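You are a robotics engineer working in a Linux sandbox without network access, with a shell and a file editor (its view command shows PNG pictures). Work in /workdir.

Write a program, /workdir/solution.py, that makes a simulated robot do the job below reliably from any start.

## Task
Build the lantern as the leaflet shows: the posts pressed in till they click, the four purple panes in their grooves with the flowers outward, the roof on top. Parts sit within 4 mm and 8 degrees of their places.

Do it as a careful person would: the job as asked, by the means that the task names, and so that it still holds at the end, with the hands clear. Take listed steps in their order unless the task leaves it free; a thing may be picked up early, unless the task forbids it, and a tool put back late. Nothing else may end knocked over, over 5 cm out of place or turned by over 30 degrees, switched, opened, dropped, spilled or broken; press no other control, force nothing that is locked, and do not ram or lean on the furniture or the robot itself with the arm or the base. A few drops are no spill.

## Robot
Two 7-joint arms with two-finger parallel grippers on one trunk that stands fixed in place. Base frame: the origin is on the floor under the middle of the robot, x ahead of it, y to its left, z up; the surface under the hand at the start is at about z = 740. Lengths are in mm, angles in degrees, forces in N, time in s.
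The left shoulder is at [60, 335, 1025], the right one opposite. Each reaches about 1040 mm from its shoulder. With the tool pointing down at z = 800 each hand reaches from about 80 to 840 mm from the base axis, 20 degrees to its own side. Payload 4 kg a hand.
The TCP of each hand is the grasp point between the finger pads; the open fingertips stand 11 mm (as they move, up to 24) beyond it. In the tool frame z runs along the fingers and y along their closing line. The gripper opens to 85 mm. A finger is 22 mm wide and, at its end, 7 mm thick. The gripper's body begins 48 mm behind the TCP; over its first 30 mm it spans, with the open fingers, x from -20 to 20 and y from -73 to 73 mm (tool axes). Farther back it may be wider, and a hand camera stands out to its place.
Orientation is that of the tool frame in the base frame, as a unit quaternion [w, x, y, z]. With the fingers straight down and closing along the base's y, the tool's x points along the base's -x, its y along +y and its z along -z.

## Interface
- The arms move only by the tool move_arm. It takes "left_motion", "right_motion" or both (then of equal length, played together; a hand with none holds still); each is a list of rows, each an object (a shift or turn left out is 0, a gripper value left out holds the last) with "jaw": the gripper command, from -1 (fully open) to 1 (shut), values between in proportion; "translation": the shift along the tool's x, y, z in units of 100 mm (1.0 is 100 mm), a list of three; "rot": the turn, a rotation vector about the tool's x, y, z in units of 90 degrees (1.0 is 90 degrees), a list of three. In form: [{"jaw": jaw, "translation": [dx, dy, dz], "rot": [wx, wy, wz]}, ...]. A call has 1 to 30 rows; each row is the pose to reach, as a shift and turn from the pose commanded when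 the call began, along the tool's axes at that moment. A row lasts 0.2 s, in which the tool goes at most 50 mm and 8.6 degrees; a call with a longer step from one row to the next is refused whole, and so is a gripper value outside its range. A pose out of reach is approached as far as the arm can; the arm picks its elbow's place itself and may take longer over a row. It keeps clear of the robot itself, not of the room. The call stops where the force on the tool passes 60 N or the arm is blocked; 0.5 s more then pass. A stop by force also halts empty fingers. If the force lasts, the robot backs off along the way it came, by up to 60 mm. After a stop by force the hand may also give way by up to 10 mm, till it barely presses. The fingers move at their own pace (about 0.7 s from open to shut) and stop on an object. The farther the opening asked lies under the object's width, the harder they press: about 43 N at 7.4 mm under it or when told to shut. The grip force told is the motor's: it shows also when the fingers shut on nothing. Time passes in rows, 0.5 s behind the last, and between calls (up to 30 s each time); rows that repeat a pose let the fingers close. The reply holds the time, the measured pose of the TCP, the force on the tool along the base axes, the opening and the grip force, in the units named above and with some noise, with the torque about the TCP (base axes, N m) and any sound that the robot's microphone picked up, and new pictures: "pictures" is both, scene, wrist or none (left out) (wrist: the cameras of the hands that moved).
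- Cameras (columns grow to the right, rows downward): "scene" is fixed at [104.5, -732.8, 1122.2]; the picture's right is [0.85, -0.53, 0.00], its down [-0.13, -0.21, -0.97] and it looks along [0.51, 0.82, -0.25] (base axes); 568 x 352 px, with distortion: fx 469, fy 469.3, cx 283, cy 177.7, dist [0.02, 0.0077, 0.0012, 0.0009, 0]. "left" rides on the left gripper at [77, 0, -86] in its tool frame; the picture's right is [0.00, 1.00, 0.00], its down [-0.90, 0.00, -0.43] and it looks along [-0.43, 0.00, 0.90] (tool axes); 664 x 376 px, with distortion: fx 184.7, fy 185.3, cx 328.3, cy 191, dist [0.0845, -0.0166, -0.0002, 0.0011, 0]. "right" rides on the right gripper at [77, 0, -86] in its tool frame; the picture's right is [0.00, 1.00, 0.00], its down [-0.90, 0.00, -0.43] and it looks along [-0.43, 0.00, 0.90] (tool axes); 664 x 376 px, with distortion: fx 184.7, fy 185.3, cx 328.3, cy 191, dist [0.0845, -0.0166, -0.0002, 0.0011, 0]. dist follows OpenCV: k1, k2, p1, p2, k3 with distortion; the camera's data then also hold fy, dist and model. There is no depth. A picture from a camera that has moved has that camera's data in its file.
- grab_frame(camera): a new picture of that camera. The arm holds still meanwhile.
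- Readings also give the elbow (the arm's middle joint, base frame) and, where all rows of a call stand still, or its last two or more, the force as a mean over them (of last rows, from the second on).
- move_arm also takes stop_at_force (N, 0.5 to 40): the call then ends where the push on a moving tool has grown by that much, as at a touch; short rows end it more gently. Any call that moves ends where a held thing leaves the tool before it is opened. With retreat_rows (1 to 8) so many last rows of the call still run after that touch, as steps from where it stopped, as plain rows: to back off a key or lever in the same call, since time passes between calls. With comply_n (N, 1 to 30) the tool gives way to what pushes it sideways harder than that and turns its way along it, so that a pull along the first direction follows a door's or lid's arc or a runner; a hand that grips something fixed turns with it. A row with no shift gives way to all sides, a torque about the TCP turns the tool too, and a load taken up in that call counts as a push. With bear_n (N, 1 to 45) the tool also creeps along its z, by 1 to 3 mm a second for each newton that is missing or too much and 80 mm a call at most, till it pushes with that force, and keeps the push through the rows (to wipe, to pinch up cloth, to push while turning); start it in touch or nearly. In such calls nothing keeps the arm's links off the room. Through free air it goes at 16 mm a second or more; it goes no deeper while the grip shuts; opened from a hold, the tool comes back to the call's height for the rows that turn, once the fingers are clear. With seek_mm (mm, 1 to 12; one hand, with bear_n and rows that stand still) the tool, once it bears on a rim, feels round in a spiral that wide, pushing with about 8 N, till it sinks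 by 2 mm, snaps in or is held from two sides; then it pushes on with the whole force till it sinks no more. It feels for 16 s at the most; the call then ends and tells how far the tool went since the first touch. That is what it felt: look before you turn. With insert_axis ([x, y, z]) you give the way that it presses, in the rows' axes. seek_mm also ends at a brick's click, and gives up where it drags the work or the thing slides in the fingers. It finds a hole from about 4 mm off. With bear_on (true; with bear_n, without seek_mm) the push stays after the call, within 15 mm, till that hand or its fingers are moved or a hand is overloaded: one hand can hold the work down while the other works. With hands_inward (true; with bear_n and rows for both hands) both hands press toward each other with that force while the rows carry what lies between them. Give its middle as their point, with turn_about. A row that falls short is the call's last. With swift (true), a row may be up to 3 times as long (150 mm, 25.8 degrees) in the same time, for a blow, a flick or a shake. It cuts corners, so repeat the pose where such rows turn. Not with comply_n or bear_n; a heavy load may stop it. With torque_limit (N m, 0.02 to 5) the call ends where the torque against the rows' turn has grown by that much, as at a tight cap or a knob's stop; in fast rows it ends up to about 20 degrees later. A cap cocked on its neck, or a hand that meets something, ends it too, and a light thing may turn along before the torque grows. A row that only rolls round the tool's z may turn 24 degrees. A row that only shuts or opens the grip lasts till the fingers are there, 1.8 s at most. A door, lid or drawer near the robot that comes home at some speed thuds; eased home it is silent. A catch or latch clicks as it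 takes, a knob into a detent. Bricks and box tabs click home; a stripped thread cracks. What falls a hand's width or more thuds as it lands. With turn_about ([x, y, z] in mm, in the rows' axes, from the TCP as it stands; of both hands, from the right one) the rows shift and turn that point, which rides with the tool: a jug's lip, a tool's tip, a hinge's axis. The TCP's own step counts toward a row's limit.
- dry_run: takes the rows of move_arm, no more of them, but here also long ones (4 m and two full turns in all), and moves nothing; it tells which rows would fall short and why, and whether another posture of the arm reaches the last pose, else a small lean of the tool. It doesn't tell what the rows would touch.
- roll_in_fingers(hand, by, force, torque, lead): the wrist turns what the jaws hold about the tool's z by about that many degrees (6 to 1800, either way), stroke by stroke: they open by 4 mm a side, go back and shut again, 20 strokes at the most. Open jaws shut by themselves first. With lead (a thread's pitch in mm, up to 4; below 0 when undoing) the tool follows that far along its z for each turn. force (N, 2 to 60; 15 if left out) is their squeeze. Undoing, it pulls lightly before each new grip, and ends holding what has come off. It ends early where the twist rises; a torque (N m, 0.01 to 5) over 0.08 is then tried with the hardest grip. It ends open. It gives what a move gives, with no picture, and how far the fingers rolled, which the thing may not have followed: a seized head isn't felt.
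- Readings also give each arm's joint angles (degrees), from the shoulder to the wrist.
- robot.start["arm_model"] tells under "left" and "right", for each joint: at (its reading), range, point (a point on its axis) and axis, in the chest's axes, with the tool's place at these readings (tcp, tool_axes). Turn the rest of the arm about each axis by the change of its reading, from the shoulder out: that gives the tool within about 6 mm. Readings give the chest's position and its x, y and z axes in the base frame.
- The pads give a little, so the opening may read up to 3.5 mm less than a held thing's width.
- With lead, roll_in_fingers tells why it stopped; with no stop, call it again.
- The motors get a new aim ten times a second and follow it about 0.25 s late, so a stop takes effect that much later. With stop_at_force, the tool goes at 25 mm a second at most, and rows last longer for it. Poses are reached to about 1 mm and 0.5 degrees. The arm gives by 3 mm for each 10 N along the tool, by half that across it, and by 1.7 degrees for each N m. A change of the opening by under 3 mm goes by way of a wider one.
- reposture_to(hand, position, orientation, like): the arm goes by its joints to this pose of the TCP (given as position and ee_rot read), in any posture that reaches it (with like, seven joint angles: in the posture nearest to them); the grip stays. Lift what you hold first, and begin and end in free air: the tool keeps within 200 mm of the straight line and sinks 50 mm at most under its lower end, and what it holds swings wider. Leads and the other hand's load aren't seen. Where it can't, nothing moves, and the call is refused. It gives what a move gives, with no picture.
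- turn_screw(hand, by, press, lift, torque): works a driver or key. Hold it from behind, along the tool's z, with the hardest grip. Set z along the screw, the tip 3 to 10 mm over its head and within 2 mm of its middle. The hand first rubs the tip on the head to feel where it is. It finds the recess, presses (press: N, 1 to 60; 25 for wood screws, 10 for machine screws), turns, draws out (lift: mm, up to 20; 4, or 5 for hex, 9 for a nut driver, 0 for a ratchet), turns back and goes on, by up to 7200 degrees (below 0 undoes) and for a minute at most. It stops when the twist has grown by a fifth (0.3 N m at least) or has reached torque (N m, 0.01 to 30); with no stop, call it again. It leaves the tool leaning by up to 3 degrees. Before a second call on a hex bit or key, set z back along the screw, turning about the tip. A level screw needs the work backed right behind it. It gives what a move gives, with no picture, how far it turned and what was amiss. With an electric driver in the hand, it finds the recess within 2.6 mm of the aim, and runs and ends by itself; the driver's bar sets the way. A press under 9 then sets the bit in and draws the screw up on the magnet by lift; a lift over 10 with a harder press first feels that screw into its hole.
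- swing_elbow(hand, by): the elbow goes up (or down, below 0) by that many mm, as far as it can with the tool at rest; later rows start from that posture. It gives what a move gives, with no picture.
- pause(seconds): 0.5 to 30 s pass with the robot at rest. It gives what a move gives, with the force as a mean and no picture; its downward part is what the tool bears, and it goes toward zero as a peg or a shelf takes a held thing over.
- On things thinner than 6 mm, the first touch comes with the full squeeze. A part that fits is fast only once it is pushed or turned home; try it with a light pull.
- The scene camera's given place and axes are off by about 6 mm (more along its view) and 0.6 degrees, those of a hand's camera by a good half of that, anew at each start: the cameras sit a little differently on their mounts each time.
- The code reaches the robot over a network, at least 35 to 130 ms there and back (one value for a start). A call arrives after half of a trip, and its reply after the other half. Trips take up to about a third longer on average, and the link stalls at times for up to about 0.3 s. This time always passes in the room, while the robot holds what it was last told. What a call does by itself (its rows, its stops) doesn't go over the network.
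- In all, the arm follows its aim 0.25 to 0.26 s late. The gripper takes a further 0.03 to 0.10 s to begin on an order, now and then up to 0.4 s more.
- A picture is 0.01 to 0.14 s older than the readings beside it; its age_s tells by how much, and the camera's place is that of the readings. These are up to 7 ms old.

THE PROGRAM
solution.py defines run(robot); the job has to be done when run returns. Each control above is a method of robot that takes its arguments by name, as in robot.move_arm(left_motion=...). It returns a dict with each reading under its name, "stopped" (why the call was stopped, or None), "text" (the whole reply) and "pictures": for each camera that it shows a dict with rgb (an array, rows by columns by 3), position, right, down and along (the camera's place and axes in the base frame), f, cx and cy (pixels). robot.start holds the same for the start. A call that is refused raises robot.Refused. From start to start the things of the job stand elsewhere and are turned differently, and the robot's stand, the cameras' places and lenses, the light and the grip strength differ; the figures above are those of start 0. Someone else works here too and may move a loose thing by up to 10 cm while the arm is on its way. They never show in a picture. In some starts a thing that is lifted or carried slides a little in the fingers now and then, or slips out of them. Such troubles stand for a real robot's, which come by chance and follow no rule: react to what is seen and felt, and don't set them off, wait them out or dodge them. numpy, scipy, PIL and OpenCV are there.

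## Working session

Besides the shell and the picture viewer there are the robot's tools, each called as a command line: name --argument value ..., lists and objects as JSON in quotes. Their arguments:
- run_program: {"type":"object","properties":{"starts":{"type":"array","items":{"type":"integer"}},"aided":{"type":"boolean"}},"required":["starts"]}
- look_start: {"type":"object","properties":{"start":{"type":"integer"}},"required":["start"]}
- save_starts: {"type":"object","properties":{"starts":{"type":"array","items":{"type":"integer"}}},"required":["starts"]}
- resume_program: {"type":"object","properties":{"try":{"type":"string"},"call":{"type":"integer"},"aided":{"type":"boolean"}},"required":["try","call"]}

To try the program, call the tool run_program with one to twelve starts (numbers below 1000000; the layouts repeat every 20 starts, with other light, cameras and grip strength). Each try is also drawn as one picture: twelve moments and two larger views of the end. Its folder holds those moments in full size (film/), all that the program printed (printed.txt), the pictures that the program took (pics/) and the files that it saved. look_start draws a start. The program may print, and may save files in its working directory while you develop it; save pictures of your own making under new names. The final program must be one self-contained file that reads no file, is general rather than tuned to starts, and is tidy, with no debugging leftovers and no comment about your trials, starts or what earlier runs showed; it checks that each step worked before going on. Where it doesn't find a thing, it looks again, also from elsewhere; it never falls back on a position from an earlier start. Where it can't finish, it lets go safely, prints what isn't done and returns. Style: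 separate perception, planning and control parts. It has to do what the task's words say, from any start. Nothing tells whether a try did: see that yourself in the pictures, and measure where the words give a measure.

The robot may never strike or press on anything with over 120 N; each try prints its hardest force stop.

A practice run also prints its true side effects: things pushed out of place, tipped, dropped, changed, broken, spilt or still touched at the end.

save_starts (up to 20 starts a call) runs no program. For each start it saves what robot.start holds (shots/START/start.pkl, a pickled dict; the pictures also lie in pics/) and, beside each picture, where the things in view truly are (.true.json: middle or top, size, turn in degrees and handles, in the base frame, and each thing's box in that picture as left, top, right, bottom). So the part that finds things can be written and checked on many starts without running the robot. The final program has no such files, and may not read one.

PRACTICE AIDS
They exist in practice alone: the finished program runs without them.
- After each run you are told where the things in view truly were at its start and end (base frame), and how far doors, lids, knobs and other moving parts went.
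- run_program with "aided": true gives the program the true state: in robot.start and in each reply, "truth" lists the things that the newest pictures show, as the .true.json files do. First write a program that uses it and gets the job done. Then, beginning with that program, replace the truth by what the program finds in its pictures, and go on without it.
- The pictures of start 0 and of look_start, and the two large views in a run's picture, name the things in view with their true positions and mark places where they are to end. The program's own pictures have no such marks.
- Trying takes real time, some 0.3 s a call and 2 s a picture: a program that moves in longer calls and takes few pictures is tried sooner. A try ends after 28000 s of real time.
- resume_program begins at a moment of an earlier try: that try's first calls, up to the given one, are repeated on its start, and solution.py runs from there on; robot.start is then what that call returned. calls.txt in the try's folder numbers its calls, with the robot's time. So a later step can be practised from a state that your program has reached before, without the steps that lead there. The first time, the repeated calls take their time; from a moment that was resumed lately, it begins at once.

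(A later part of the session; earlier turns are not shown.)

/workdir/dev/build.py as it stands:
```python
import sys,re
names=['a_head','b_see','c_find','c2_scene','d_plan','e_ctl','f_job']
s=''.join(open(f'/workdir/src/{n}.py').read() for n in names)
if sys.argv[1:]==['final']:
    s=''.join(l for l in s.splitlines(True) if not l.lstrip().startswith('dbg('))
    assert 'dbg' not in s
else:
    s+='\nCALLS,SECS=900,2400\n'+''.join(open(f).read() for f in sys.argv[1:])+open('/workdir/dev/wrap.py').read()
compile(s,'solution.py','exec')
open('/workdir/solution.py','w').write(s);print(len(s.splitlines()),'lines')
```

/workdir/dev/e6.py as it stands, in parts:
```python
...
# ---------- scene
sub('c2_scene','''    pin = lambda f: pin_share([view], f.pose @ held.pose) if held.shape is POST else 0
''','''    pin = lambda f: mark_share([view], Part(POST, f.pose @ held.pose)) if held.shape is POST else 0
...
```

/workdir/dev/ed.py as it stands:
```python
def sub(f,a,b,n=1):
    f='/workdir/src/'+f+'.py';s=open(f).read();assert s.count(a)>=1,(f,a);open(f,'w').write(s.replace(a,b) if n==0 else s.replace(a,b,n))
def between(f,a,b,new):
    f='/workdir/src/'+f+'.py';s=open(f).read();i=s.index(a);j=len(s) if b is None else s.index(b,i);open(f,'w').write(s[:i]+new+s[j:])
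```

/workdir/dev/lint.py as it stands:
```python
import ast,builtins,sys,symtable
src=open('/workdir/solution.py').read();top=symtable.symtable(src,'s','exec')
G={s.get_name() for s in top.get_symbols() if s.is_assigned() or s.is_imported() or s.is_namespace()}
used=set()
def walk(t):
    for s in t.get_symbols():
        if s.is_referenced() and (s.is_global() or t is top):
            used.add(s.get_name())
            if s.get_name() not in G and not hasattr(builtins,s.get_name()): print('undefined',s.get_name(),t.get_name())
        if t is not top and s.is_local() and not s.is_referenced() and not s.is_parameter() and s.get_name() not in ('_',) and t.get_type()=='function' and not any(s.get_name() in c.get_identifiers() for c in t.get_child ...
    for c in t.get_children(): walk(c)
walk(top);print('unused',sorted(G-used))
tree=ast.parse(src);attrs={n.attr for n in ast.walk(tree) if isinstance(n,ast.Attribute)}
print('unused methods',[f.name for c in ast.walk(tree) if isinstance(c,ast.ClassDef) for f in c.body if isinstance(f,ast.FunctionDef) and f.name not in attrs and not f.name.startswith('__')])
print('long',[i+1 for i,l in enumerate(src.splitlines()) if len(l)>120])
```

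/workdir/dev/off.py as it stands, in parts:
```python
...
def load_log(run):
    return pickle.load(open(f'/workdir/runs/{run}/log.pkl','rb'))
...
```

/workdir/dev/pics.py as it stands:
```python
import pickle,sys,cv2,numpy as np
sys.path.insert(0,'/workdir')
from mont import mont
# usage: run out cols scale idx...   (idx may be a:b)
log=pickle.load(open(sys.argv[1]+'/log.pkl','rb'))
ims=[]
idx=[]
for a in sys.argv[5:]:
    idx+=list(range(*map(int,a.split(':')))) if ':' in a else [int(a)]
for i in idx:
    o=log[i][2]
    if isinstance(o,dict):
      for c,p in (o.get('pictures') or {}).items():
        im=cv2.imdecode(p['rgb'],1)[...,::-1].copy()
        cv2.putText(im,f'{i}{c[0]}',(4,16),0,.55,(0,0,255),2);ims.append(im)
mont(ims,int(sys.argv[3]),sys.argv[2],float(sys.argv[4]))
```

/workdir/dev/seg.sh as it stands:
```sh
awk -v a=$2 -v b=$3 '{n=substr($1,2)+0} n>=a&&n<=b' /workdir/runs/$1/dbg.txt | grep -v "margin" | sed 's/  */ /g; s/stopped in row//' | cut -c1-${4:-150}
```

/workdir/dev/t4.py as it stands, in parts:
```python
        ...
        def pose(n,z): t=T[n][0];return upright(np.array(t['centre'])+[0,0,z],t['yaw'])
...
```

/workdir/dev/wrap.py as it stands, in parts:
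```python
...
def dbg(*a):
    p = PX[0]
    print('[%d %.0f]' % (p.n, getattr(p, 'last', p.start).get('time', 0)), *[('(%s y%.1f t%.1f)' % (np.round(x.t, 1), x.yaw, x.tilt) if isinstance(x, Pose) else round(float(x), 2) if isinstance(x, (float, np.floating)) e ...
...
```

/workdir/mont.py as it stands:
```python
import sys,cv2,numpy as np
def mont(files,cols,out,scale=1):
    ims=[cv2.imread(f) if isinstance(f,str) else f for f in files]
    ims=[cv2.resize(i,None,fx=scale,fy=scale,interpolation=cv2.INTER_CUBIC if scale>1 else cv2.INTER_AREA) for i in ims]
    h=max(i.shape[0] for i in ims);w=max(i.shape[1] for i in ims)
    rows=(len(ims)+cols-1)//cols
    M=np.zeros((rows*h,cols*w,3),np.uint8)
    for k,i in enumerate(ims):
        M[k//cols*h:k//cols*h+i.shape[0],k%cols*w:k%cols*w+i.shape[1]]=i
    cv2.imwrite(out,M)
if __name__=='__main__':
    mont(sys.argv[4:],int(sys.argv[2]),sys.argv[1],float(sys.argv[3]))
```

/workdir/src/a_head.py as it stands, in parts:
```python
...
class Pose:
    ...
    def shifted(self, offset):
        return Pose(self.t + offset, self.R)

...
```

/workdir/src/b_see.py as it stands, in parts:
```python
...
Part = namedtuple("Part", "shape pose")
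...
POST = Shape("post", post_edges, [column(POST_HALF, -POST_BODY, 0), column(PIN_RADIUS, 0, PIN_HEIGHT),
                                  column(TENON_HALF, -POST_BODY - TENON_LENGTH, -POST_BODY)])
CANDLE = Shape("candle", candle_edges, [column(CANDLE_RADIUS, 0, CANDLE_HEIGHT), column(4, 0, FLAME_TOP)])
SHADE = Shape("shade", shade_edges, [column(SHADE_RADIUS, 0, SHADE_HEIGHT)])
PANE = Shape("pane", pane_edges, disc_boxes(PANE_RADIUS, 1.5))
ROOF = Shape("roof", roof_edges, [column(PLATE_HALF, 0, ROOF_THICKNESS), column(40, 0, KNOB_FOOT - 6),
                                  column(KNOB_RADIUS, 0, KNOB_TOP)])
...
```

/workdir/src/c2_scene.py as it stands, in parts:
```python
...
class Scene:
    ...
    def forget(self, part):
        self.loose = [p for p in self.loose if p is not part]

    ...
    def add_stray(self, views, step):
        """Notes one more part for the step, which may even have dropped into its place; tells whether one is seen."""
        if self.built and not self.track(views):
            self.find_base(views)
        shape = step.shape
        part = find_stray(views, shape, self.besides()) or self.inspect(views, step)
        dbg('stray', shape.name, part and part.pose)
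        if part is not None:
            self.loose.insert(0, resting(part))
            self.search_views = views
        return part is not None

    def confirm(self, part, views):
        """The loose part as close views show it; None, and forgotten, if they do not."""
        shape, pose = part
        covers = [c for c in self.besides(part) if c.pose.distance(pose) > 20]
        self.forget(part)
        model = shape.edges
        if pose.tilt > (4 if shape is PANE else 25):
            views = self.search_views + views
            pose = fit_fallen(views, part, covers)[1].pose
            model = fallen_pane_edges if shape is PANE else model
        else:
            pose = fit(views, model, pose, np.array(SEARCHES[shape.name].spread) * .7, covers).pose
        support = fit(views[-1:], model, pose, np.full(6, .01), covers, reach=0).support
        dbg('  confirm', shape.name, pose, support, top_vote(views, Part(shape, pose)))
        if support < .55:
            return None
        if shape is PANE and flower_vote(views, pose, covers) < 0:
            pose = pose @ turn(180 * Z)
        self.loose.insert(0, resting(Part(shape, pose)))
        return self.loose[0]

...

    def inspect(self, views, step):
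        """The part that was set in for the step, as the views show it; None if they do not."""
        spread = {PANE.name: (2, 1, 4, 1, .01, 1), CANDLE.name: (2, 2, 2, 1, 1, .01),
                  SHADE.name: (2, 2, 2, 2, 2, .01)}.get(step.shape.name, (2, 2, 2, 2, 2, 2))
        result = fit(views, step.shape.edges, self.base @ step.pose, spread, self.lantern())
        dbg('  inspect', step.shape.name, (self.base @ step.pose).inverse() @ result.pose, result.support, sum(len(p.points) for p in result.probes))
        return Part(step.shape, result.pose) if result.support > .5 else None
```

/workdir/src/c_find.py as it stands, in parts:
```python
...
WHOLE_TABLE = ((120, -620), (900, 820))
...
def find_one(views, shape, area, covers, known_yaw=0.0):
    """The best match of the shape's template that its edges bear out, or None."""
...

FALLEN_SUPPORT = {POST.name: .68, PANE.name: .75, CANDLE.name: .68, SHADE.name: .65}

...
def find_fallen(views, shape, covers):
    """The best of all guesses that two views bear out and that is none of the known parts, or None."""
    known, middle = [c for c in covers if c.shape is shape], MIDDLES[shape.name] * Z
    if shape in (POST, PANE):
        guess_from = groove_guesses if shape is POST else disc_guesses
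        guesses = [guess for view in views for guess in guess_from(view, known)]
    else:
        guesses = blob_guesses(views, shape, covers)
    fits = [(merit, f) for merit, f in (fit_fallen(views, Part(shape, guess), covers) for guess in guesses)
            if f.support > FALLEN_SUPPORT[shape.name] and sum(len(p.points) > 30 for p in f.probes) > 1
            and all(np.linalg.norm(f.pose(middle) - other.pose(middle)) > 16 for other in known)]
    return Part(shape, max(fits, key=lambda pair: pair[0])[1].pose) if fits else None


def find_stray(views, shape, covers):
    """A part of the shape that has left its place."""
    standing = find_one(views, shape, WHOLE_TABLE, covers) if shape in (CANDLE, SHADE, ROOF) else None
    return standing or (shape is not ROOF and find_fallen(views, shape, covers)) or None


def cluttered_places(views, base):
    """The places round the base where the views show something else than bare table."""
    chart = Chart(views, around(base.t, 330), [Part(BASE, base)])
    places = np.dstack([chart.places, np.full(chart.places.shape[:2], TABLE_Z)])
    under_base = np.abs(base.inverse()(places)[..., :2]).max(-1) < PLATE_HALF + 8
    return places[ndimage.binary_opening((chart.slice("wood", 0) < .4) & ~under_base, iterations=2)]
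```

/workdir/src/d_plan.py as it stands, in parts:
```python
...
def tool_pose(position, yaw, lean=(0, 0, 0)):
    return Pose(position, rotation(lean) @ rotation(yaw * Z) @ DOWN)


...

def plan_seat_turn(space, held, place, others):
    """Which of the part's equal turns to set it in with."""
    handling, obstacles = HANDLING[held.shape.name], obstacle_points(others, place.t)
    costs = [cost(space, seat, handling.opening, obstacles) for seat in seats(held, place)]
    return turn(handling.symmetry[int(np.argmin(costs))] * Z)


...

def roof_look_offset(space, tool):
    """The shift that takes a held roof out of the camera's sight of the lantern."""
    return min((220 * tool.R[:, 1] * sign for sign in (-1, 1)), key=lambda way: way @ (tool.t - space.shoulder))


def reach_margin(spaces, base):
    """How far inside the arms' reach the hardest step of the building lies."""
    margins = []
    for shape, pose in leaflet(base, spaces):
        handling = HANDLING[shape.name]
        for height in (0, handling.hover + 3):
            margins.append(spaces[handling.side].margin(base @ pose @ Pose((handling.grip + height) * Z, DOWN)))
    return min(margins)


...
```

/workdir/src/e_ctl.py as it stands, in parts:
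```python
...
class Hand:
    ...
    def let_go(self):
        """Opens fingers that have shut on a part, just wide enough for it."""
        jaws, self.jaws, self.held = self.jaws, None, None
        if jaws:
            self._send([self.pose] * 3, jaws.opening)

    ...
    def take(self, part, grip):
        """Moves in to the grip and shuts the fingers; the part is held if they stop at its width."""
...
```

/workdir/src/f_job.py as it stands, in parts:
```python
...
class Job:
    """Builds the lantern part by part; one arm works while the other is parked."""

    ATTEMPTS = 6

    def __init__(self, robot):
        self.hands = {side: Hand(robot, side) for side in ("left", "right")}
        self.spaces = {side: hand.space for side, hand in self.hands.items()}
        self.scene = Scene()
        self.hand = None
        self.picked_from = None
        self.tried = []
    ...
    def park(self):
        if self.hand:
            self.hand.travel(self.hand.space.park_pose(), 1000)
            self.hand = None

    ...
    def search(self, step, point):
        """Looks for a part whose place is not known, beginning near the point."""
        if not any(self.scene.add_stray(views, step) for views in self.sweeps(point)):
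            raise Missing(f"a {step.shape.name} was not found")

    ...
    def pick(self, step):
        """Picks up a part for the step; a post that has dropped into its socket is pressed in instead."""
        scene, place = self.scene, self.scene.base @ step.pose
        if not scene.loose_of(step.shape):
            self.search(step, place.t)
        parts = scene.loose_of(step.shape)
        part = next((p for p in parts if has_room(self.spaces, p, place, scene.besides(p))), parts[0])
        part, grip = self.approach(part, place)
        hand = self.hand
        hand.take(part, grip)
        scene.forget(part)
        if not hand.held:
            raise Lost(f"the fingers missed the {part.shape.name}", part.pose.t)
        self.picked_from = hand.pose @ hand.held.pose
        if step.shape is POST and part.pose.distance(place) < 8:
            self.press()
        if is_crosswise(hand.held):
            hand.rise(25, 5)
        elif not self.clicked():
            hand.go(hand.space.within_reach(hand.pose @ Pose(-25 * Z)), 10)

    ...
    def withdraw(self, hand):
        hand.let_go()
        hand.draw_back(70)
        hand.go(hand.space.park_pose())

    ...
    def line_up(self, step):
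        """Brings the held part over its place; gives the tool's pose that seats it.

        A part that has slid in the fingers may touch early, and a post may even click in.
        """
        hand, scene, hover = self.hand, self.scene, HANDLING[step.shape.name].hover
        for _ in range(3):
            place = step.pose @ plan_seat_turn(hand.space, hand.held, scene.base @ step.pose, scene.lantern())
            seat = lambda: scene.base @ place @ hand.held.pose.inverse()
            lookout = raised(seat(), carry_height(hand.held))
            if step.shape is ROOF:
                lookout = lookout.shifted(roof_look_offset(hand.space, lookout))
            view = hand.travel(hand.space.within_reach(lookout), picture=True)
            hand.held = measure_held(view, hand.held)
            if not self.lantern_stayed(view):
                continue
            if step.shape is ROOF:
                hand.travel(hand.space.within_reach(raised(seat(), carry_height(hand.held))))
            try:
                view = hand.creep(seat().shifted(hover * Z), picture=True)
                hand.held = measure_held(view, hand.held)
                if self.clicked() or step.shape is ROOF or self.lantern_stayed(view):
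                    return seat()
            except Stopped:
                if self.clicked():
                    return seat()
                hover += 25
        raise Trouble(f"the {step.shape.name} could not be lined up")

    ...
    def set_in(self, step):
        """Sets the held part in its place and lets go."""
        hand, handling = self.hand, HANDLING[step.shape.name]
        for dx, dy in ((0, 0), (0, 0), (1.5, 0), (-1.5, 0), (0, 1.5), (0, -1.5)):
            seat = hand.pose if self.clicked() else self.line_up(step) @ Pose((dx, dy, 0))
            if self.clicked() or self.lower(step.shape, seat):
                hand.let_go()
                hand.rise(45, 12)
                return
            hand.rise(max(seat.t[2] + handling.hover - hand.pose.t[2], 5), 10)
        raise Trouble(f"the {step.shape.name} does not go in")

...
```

```bash
cd /workdir/dev; sh seg.sh 030_start204 102 175 | grep -v track; echo; sh seg.sh 030_start206 104 140; python3 pics.py ../runs/030_start204 ../v/a1.png 3 .7 105:108 128:133;python3 pics.py ../runs/030_start206 ../v/a2.png 3 .7 107:110 119:120; python3 ../mont.py ../v/a.png 1 1 ../v/a1.png ../v/a2.png; python3 - <<'EOF'
from off import *
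for r,ii in (('030_start204',(105,106,107,127,132)),('030_start206',(107,108,119))):
    log=load_log(r)
    for i in ii: print(i,[(t['name'][-6:],t['centre'],t['tilt']) for t in log[i][2].get('truth') or [] if 'candle' in t['name'] or 'base' in t['name']])
EOF
```

```text
[102 267] >> heard: thud 
[102 267] INJECT candle ([524.3 156.7 951.7] y-96.1 t179.8)
[102 267] TROUBLE candle the candle left the fingers
[107 279] inspect candle ([ 3.5 2.2 -2.1] y-0.0 t0.8) 0.31 322
[107 279] stray candle None
[111 303] stray candle ([ 891.2 -281.5 747.4] y152.6 t68.5)
[114 318] confirm candle ([ 893.7 -287.5 748.2] y140.1 t69.5) 0.46 0.0
[114 318] TROUBLE candle the candle is not where it was
[118 330] inspect candle ([-1.9 2.1 1.1] y0.0 t0.1) 0.27 56
[118 330] stray candle None
[122 352] inspect candle ([0. 0. 0.] y0.0 t0.0) 0.0 0
[122 352] stray candle None
[127 374] inspect candle ([-2.6 5. 3. ] y0.0 t0.6) 0.56 248
[127 374] stray candle ([510.3 -34. 761. ] y79.9 t0.6)
[130 394] confirm candle ([511.8 -30.4 760.6] y80.0 t8.2) 0.57 0.0
[132 405] confirm candle ([520.8 -30.5 758.7] y82.2 t19.6) 0.42 0.0
[132 405] TROUBLE candle the candle is not where it was
[138 423] inspect candle ([-2.4 3.2 -3.4] y0.0 t0.1) 0.46 279
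[138 423] stray candle None
[142 446] inspect candle ([-1.9 3.7 -6.6] y0.0 t0.5) 0.46 269
[142 446] stray candle None
[147 465] inspect candle ([-3.2 5.7 -0.2] y0.0 t1.2) 0.55 248
[147 465] stray candle ([505.7 -36.9 757.8] y79.6 t1.2)
[148 479] confirm candle ([508.8 -32.7 759.8] y79.3 t9.1) 0.59 0.0
[150 487] confirm candle ([509.9 -36.1 752.5] y77.8 t22.1) 0.51 0.0
[150 487] TROUBLE candle the candle is not where it was
[154 499] inspect candle ([-1.8 3. -4.4] y0.0 t0.5) 0.45 291
[154 499] stray candle None
[159 531] inspect candle ([-2.6 3.5 -6. ] y0.0 t0.5) 0.47 283
[159 531] stray candle None
[164 551] inspect candle ([-4.7 0.7 -2.8] y-0.0 t0.5) 0.59 202
[164 551] stray candle ([509.1 -39.9 755.2] y79.4 t0.5)
[167 572] confirm candle ([513. -37.7 755. ] y79.2 t6.8) 0.56 0.0
[169 579] confirm candle ([512.4 -32.1 747.1] y77.9 t17.8) 0.64 0.0
[170 582] >>  12 (left hand): TOUCH
[170 582] TROUBLE candle the left hand touched something
[172 587] confirm candle ([511.9 -37.1 746. ] y78.2 t11.8) 0.62 0.0
[174 594] confirm candle ([511.3 -36.9 744.7] y78.4 t11.1) 0.45 0.0
[174 594] TROUBLE candle the candle is not where it was
[174 594] FAILED candle the candle is not where it was

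[104 276] INJECT candle ([422.8 5. 951.6] y-144.7 t179.9)
[104 276] TROUBLE candle the candle left the fingers
[105 277] >> heard: thud 
[109 288] track ([424.4 5.5 758. ] y35.2 t0.0) 0.89 1999
[109 288] inspect candle ([-3.3 1.4 -4.5] y-0.0 t0.4) 0.41 275
[109 288] stray candle None
[113 313] track ([424.3 5.9 758. ] y35.1 t0.0) 0.87 1934
[113 313] inspect candle ([-2.3 3.3 -6.5] y0.0 t0.6) 0.4 285
[113 313] stray candle None
[118 331] track ([424.2 5.6 758. ] y35.2 t0.0) 0.88 1256
[118 331] inspect candle ([-0.8 4.5 0.9] y-0.0 t0.4) 0.55 205
[118 331] stray candle ([420.9 8.8 758.9] y35.2 t0.4)
[119 343] confirm candle ([422.1 1.5 761.7] y35.9 t12.5) 0.42 0.0
[119 343] TROUBLE candle the candle is not where it was
[123 356] track ([424.3 5.5 758. ] y35.2 t0.0) 0.88 2099
[123 356] inspect candle ([-1.1 3.5 -4.3] y0.0 t0.3) 0.45 275
[123 356] stray candle None
[127 384] track ([424.4 5.8 758. ] y35.1 t0.0) 0.89 1904
[127 384] inspect candle ([-2.6 3.3 -6.2] y0.0 t0.6) 0.42 285
[127 384] stray candle None
[132 405] track ([424.2 5.6 758. ] y35.2 t0.0) 0.87 1257
[132 405] inspect candle ([-1. 4.7 0.5] y0.0 t0.5) 0.53 206
[132 405] stray candle ([420.6 8.9 758.5] y35.2 t0.5)
[133 418] confirm candle ([422.1 1.6 761.2] y35.9 t12.7) 0.38 0.0
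[133 418] TROUBLE candle the candle is not where it was
[139 439] track ([424.6 5.4 758. ] y35.2 t0.0) 0.88 2072
[139 439] stray candle ([ 871. -603. 758.8] y-53.0 t88.7)
105 [('n base', [516.0, -32.0, 751.0], 0), ('candle', [1090.0, 375.0, 758.0], 90)]
106 [('n base', [516.0, -32.0, 751.0], 0), ('candle', [1090.0, 375.0, 758.0], 90)]
107 [('n base', [516.0, -32.0, 751.0], 0), ('candle', [1090.0, 375.0, 758.0], 90)]
127 [('n base', [516.0, -32.0, 751.0], 0), ('candle', [1090.0, 375.0, 758.0], 90)]
132 [('n base', [516.0, -32.0, 751.0], 0), ('candle', [1090.0, 375.0, 758.0], 90)]
107 [('n base', [424.0, 6.0, 751.0], 0), ('candle', [163.0, -70.0, 66.0], 0)]
108 [('n base', [424.0, 6.0, 751.0], 0), ('candle', [163.0, -70.0, 66.0], 0)]
119 [('n base', [424.0, 6.0, 751.0], 0), ('candle', [163.0, -70.0, 66.0], 0)]
```

View /workdir/v/a.png

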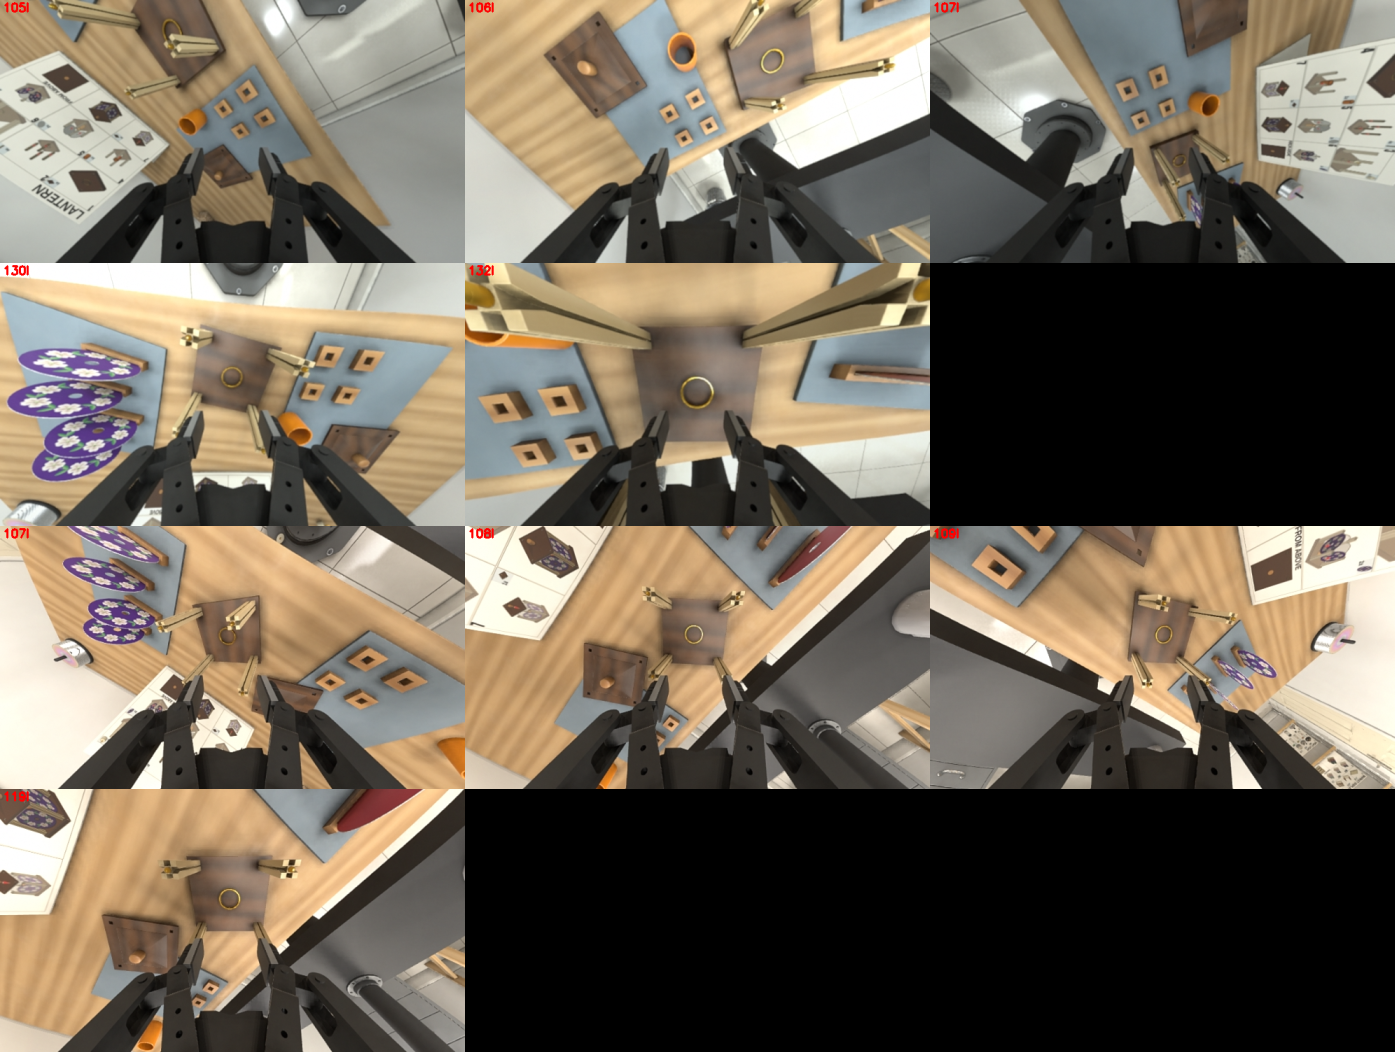

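```bash
cd /workdir/dev; sh seg.sh 030_start200 249 253; python3 - <<'EOF'
import glob,re,numpy as np,collections
S=collections.defaultdict(list)
for f in glob.glob('/workdir/runs/01[4-7]_*/dbg.txt')+glob.glob('/workdir/runs/030_*/dbg.txt'):
    L=open(f).read().splitlines()
    for i,l in enumerate(L):
        m=re.search(r'inspect (\w+) .*\) (\S+) (\d+)$',l)
        if m and not(i+1<len(L) and 'stray' in L[i+1]): S[m.group(1)].append(float(m.group(2)))
for k,v in S.items(): print(k,len(v),np.sort(v)[:8])
EOF
cat > e9.py <<'EOF'
from ed import *
sub('c_find','FALLEN_SUPPORT = {POST.name: .68, PANE.name: .75, CANDLE.name: .68, SHADE.name: .65}','LEAST_MERIT = {POST.name: .68, PANE.name: .75, CANDLE.name: .8, SHADE.name: .65}')
sub('c_find','''            if f.support > FALLEN_SUPPORT[shape.name] and sum(len(p.points) > 30 for p in f.probes) > 1
''','''            if f.support > .65 and merit > LEAST_MERIT[shape.name] and sum(len(p.points) > 30 for p in f.probes) > 1
''')
between('c_find','''    standing = find_one(''','''def cluttered_places''','''    standing = lambda: find_one(views, shape, WHOLE_TABLE, covers)
    fallen = lambda: find_fallen(views, shape, covers)
    if shape is POST:
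        return fallen()
    if shape is ROOF:
        return standing()
    return (fallen() or standing()) if shape is PANE else (standing() or fallen())


''')
sub('c2_scene','or self.inspect(views, step)','or self.inspect(views, step, .68)')
sub('c2_scene','def inspect(self, views, step):','def inspect(self, views, step, least_support=.5):')
sub('c2_scene','return Part(step.shape, result.pose) if result.support > .5 else None','return Part(step.shape, result.pose) if result.support > least_support else None')
sub('c2_scene','''        model = shape.edges
        if pose.tilt > (4 if shape is PANE else 25):
            views = self.search_views + views
''','''        model, views = shape.edges, self.search_views + views
        if pose.tilt > (4 if shape is PANE else 25):
''')
sub('f_job','''        hand.take(part, grip)
        scene.forget(part)
''','''        hand.take(part, grip)
        scene.forget(part)
        scene.search_views = []
''')
between('d_plan','def roof_look_offset(','def reach_margin(','''def roof_lookout(space, tool):
    """A pose beside the given one, and still over the table, from which the camera sees the lantern past the roof."""
    return min((tool_pose(tool.t + 220 * space.sign * Y, yaw) for yaw in (0, 180)), key=space.strain)


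''')
sub('f_job','lookout = lookout.shifted(roof_look_offset(hand.space, lookout))','lookout = roof_lookout(hand.space, lookout)')
sub('f_job','''        for dx, dy in ((0, 0), (0, 0), (1.5, 0), (-1.5, 0), (0, 1.5), (0, -1.5)):
''','''        for dx, dy in seat_offsets(step.shape):
''')
sub('d_plan','def plan_seat_turn(','''def seat_offsets(shape):
    """The shifts across the tool to try in turn; how far aside a pane sits in the fingers cannot be seen."""
    offsets = [(0, 0), (0, 0), (1.5, 0), (-1.5, 0), (0, 1.5), (0, -1.5)]
    return [(4 * dx, dy) for dx, dy in offsets] if shape is PANE else offsets


def plan_seat_turn(''')
sub('f_job','ATTEMPTS = 6','ATTEMPTS = 8')
sub('f_job','''            hand.let_go()
        self.park()''','''        if self.hand:
            self.hand.let_go()
        self.park()''')
EOF
python3 e9.py; sed -n '/def finish/,/self.park/p' ../src/f_job.py; grep -B3 -h "not where it was" ../runs/017_start11[23]/dbg.txt | cut -c1-120; grep -h "stock pane" ../runs/017_start11[23]/dbg.txt
```

```text
[249 712] >>  12 (left hand): TOUCH
[250 714] grip ([682.9 124.3 764.3] y-61.8 t155.5) [ 1.99 -0.92 -4.67] 48.5 [0.81 0.38 2.66]
[250 714] TROUBLE pane the fingers missed the pane
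[250 714] FAILED pane the fingers missed the pane
[251 715] >>  3 (left hand): the held thing left the tool
[252 719] calls 252 wall 723 cpu 70
post 151 [0.83 0.86 0.89 0.89 0.9  0.9  0.9  0.91]
candle 34 [0.83 0.84 0.84 0.84 0.84 0.85 0.85 0.85]
shade 37 [0.8  0.81 0.82 0.83 0.83 0.85 0.85 0.85]
pane 149 [0.   0.   0.   0.03 0.07 0.14 0.21 0.21]
roof 31 [0.89 0.91 0.92 0.94 0.94 0.96 0.96 0.98]
    def finish(self):
        """Sets down what is still held, about where it came from, and takes the hands clear."""
        if self.carrier():
            hand = self.use(self.carrier().side)
            goal = plan_put_back(hand.held, self.picked_from)
            hand.travel(hand.space.within_reach(raised(goal, carry_height(hand.held))))
            hand.feel(goal.t - hand.pose.t - 15 * Z, 3, 3)
        if self.hand:
            self.hand.let_go()
        self.park()grep: ../runs/017_start11[23]/dbg.txt: No such file or directory
grep: ../runs/017_start11[23]/dbg.txt: No such file or directory
```

```bash
cd /workdir/dev; python3 - <<'EOF'
import glob,re,numpy as np,collections
S=[];C=[]
for f in glob.glob('/workdir/runs/01[4-6]_*/dbg.txt')+glob.glob('/workdir/runs/030_*/dbg.txt')+glob.glob('/workdir/runs/018_*/dbg.txt'):
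    L=open(f).read().splitlines()
    for i,l in enumerate(L):
        m=re.search(r'inspect pane .*\) (\S+) (\d+)$',l)
        if m and float(m.group(1))<.75 and not(i+1<len(L) and 'stray' in L[i+1]): S.append((f.split('/')[-2][2:],l.split()[0][1:],m.group(1),m.group(2)))
        m=re.search(r'confirm pane .* t(\S+)\) (\S+)',l)
        if m and float(m.group(1))<4: C.append(float(m.group(2)))
print(S);print(len(C),np.sort(C)[:20])
EOF
cat ../runs/017_start112/printed.txt; ls ../runs/017_start112/pics | wc -l; grep -n "" ../runs/017_start112/calls.txt | sed -n '1,3p'
```

```text
[('5_start69', '176', '0.71', '85'), ('4_start64', '164', '0.73', '90'), ('4_start63', '157', '0.48', '73'), ('4_start63', '158', '0.14', '22'), ('4_start63', '190', '0.57', '74'), ('4_start59', '120', '0.69', '86'), ('4_start62', '129', '0.46', '52'), ('4_start62', '130', '0.0', '14'), ('4_start62', '157', '0.48', '48'), ('4_start62', '158', '0.21', '28'), ('4_start62', '196', '0.48', '48'), ('4_start62', '197', '0.07', '44'), ('4_start62', '276', '0.46', '52'), ('4_start62', '277', '0.21', '28'), ('4_start62', '299', '0.52', '52'), ('4_start62', '300', '0.03', '29'), ('4_start58', '126', '0.52', '60'), ('4_start60', '130', '0.41', '46'), ('4_start60', '131', '0.0', '14'), ('4_start60', '266', '0.43', '49'), ('4_start60', '267', '0.0', '3'), ('4_start55', '144', '0.74', '90'), ('0_start207', '199', '0.73', '90')]
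196 [0.5  0.54 0.58 0.62 0.66 0.69 0.69 0.71 0.74 0.76 0.79 0.79 0.81 0.81
 0.82 0.82 0.82 0.82 0.82 0.82]
Trouble with a candle: the candle is not where it was.
Trouble with a pane: the pane is not where it was.
The lantern is built.
166
1:1 2.6 s reposture_to
2:2 6.8 s reposture_to
3:3 7.6 s reposture_to
```

```bash
cd /workdir/dev; wc -l ../src/*; python3 build.py final; python3 lint.py; cat ../src/a_head*
```

```text
  176 ../src/a_head.py
  456 ../src/b_see.py
  159 ../src/c2_scene.py
  310 ../src/c_find.py
  354 ../src/d_plan.py
  188 ../src/e_ctl.py
  357 ../src/f_job.py
 2000 total
1983 lines
unused local points learn_table
unused local e edge_slopes
unused local pose misfit
unused local points layers
unused local maps layers
unused local ahead discs_behind
unused local axes blob_guesses
unused local model fit_fallen
unused local spread fit_fallen
unused local known find_fallen
unused local guess_from find_fallen
unused local covers measure_offered
unused local model measure_offered
unused local between crosswise_grips
unused local corner crosswise_grips
unused local across crosswise_grips
unused local obstacles plan_seat_turn
unused local hand look_from
unused ['BOARD_HALF', 'RING_RADIUS', 'run']
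unused methods []
long [832, 874, 972, 996, 1168, 1170]
"""Builds the lantern: posts, candle, shade, panes and roof, in the leaflet's order.

Lengths are in mm, angles in degrees, forces in N. The file has five parts:
geometry, the kit's dimensions, perception, planning and control; the job at
its end strings them together.
"""
import itertools
from collections import namedtuple

import cv2
import numpy as np
from scipy import ndimage
from scipy.optimize import least_squares
from scipy.spatial.transform import Rotation

# =============================================================================
# Geometry
# =============================================================================

X, Y, Z = np.eye(3)


def unit(v):
    v = np.asarray(v, float)
    return v / np.maximum(np.linalg.norm(v, axis=-1, keepdims=True), 1e-9)


def rotation(vector):
    return Rotation.from_rotvec(vector, degrees=True).as_matrix()


def rotation_vector(matrix):
    return Rotation.from_matrix(matrix).as_rotvec(degrees=True)


def heading(v):
    return float(np.degrees(np.arctan2(v[1], v[0])))


def direction(angle):
    return rotation(angle * Z) @ X


def angle_between(a, b):
    return float(np.degrees(np.arccos(np.clip(unit(a) @ unit(b), -1, 1))))


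def wrap(angle, period=360.0):
    return (angle + period / 2) % period - period / 2


def facing(normal):
    """Axes with y along the normal and z as far up as may be."""
    level = unit(np.cross(normal, Z + .001 * X))
    return np.column_stack([level, unit(normal), np.cross(level, unit(normal))])


class Pose:
    """A rigid placement: `a @ b` composes, `a(points)` maps points."""

    def __init__(self, t=(0, 0, 0), R=None):
        self.t = np.array(t, float)
        self.R = np.eye(3) if R is None else R

    def __matmul__(self, other):
        return Pose(self(other.t), self.R @ other.R)

    def __call__(self, points):
        return np.asarray(points, float) @ self.R.T + self.t

    def inverse(self):
        return Pose(-self.R.T @ self.t, self.R.T)

    def shifted(self, offset):
        return Pose(self.t + offset, self.R)

    def nudged(self, step):
        """Shifted by step[:3] and turned by step[3:], in its own axes."""
        return self @ Pose(step[:3], rotation(step[3:]))

    def distance(self, other):
        return float(np.linalg.norm(self.t - other.t))

    def angle(self, other):
        return float(np.linalg.norm(rotation_vector(self.R.T @ other.R)))

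    @property
    def yaw(self):
        return heading(self.R[:, 0])

    @property
    def tilt(self):
        return angle_between(self.R[:, 2], Z)


def upright(position, yaw=0.0):
    return Pose(position, rotation(yaw * Z))


def turn(vector):
    return Pose(R=rotation(vector))


def grid_in_box(low, high, step):
    axes = [np.linspace(a, b, max(2, int(np.ceil((b - a) / step)) + 1)) for a, b in zip(low, high)]
    return np.stack(np.meshgrid(*axes), -1).reshape(-1, 3)


def box_blocks(low, high, eye, points):
    """Which sight lines from the eye to the points pass through the box."""
    ray = points - eye
    ray = np.where(np.abs(ray) < 1e-9, 1e-9, ray)
    a, b = (np.asarray(low) - eye) / ray, (np.asarray(high) - eye) / ray
    enter, leave = np.minimum(a, b).max(-1), np.maximum(a, b).min(-1)
    return (enter < leave) & (enter < 1) & (leave > 0)


# =============================================================================
# Dimensions
# =============================================================================

TABLE_Z = 740.0
BOARD_HEIGHT, BOARD_HALF = 8.0, (130.0, 160.0)

# Base: origin in the middle of its top face.
PLATE_HALF, BASE_HEIGHT = 80.0, 18.0
SOCKET_OFFSET, SOCKET_HALF = 64.7, 7.5
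RING_RADIUS, RING_HEIGHT = 21.2, 5.0

# Post: origin in the middle of its top face, under the pin.
POST_HALF, POST_BODY, TENON_HALF, TENON_LENGTH = 9.0, 123.5, 5.0, 11.0
PIN_RADIUS, PIN_HEIGHT = 3.0, 8.5
MOUTH_HALF, MOUTH_DEPTH, CORE_HALF = 3.2, 8.0, 4.0
POST_TOP_IN_HOLDER = 144.5

# Candle, shade and roof: origin in the middle of the underside.
CANDLE_RADIUS, CANDLE_FOOT, CANDLE_HEIGHT = 18.2, 2.0, 21.7
FLAME_RADIUS, FLAME_HALF_HEIGHT, FLAME_TOP = 3.8, 8.6, 39.6
SHADE_RADIUS, SHADE_RIM, SHADE_BORE, SHADE_HEIGHT = 25.8, 25.0, 23.5, 60.0
ROOF_THICKNESS, ROOF_HOLE_HALF = 6.0, 3.7
KNOB_RADIUS, KNOB_FOOT, KNOB_SHOULDER, KNOB_TOP = 12.4, 20.0, 42.0, 46.0

# Pane: origin in its middle, y out of the flowered face.
PANE_RADIUS, PANE_THICKNESS, PANE_HOLE = 60.0, 1.2, 7.5
PANE_MIDDLE_IN_HOLDER = 72.0

# Hand, in the tool frame.
FULL_OPENING, FINGER_HALF_WIDTH = 85.0, 11.0
DOWN = np.diag([-1.0, 1.0, -1.0])
CAMERA_PLACE = np.array([76.9, 0.0, -86.3])
CAMERA_AXES = rotation(-25.5 * Y) @ np.column_stack([Y, -X, Z])


def fingertip(opening):
    """How far the fingertips stand beyond the TCP; they swing on 57 mm links."""
    return 24.3 - 57.0 + np.sqrt(57.0 ** 2 - (min(opening, FULL_OPENING) / 2 - 5.4) ** 2)


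def finger_boxes(opening):
    """Boxes round the pads, links and palm."""
    half, tip = opening / 2, fingertip(opening)
    boxes = [((-21, -46, -80), (21, 46, -46))]
    for x, inner, outer, back, front in ((11.5, 0, 8, 18, -0.5), (11.5, 0, 15, 40, 16),
                                         (20, -4, 30, 72, 36)):
        for side in (-1, 1):
            y = sorted((side * max(half + inner, 0), side * (half + outer)))
            boxes.append(((-x, y[0], tip - back), (x, y[1], tip - front)))
    return boxes


def hand_boxes(opening):
    """The fingers with the knuckles, wrist and camera behind them."""
    return finger_boxes(opening) + [((-20, -73, -80), (20, 73, -48)),
                                    ((-62, -45, -200), (45, 45, -76)),
                                    ((30, -25, -200), (105, 25, -72))]
```

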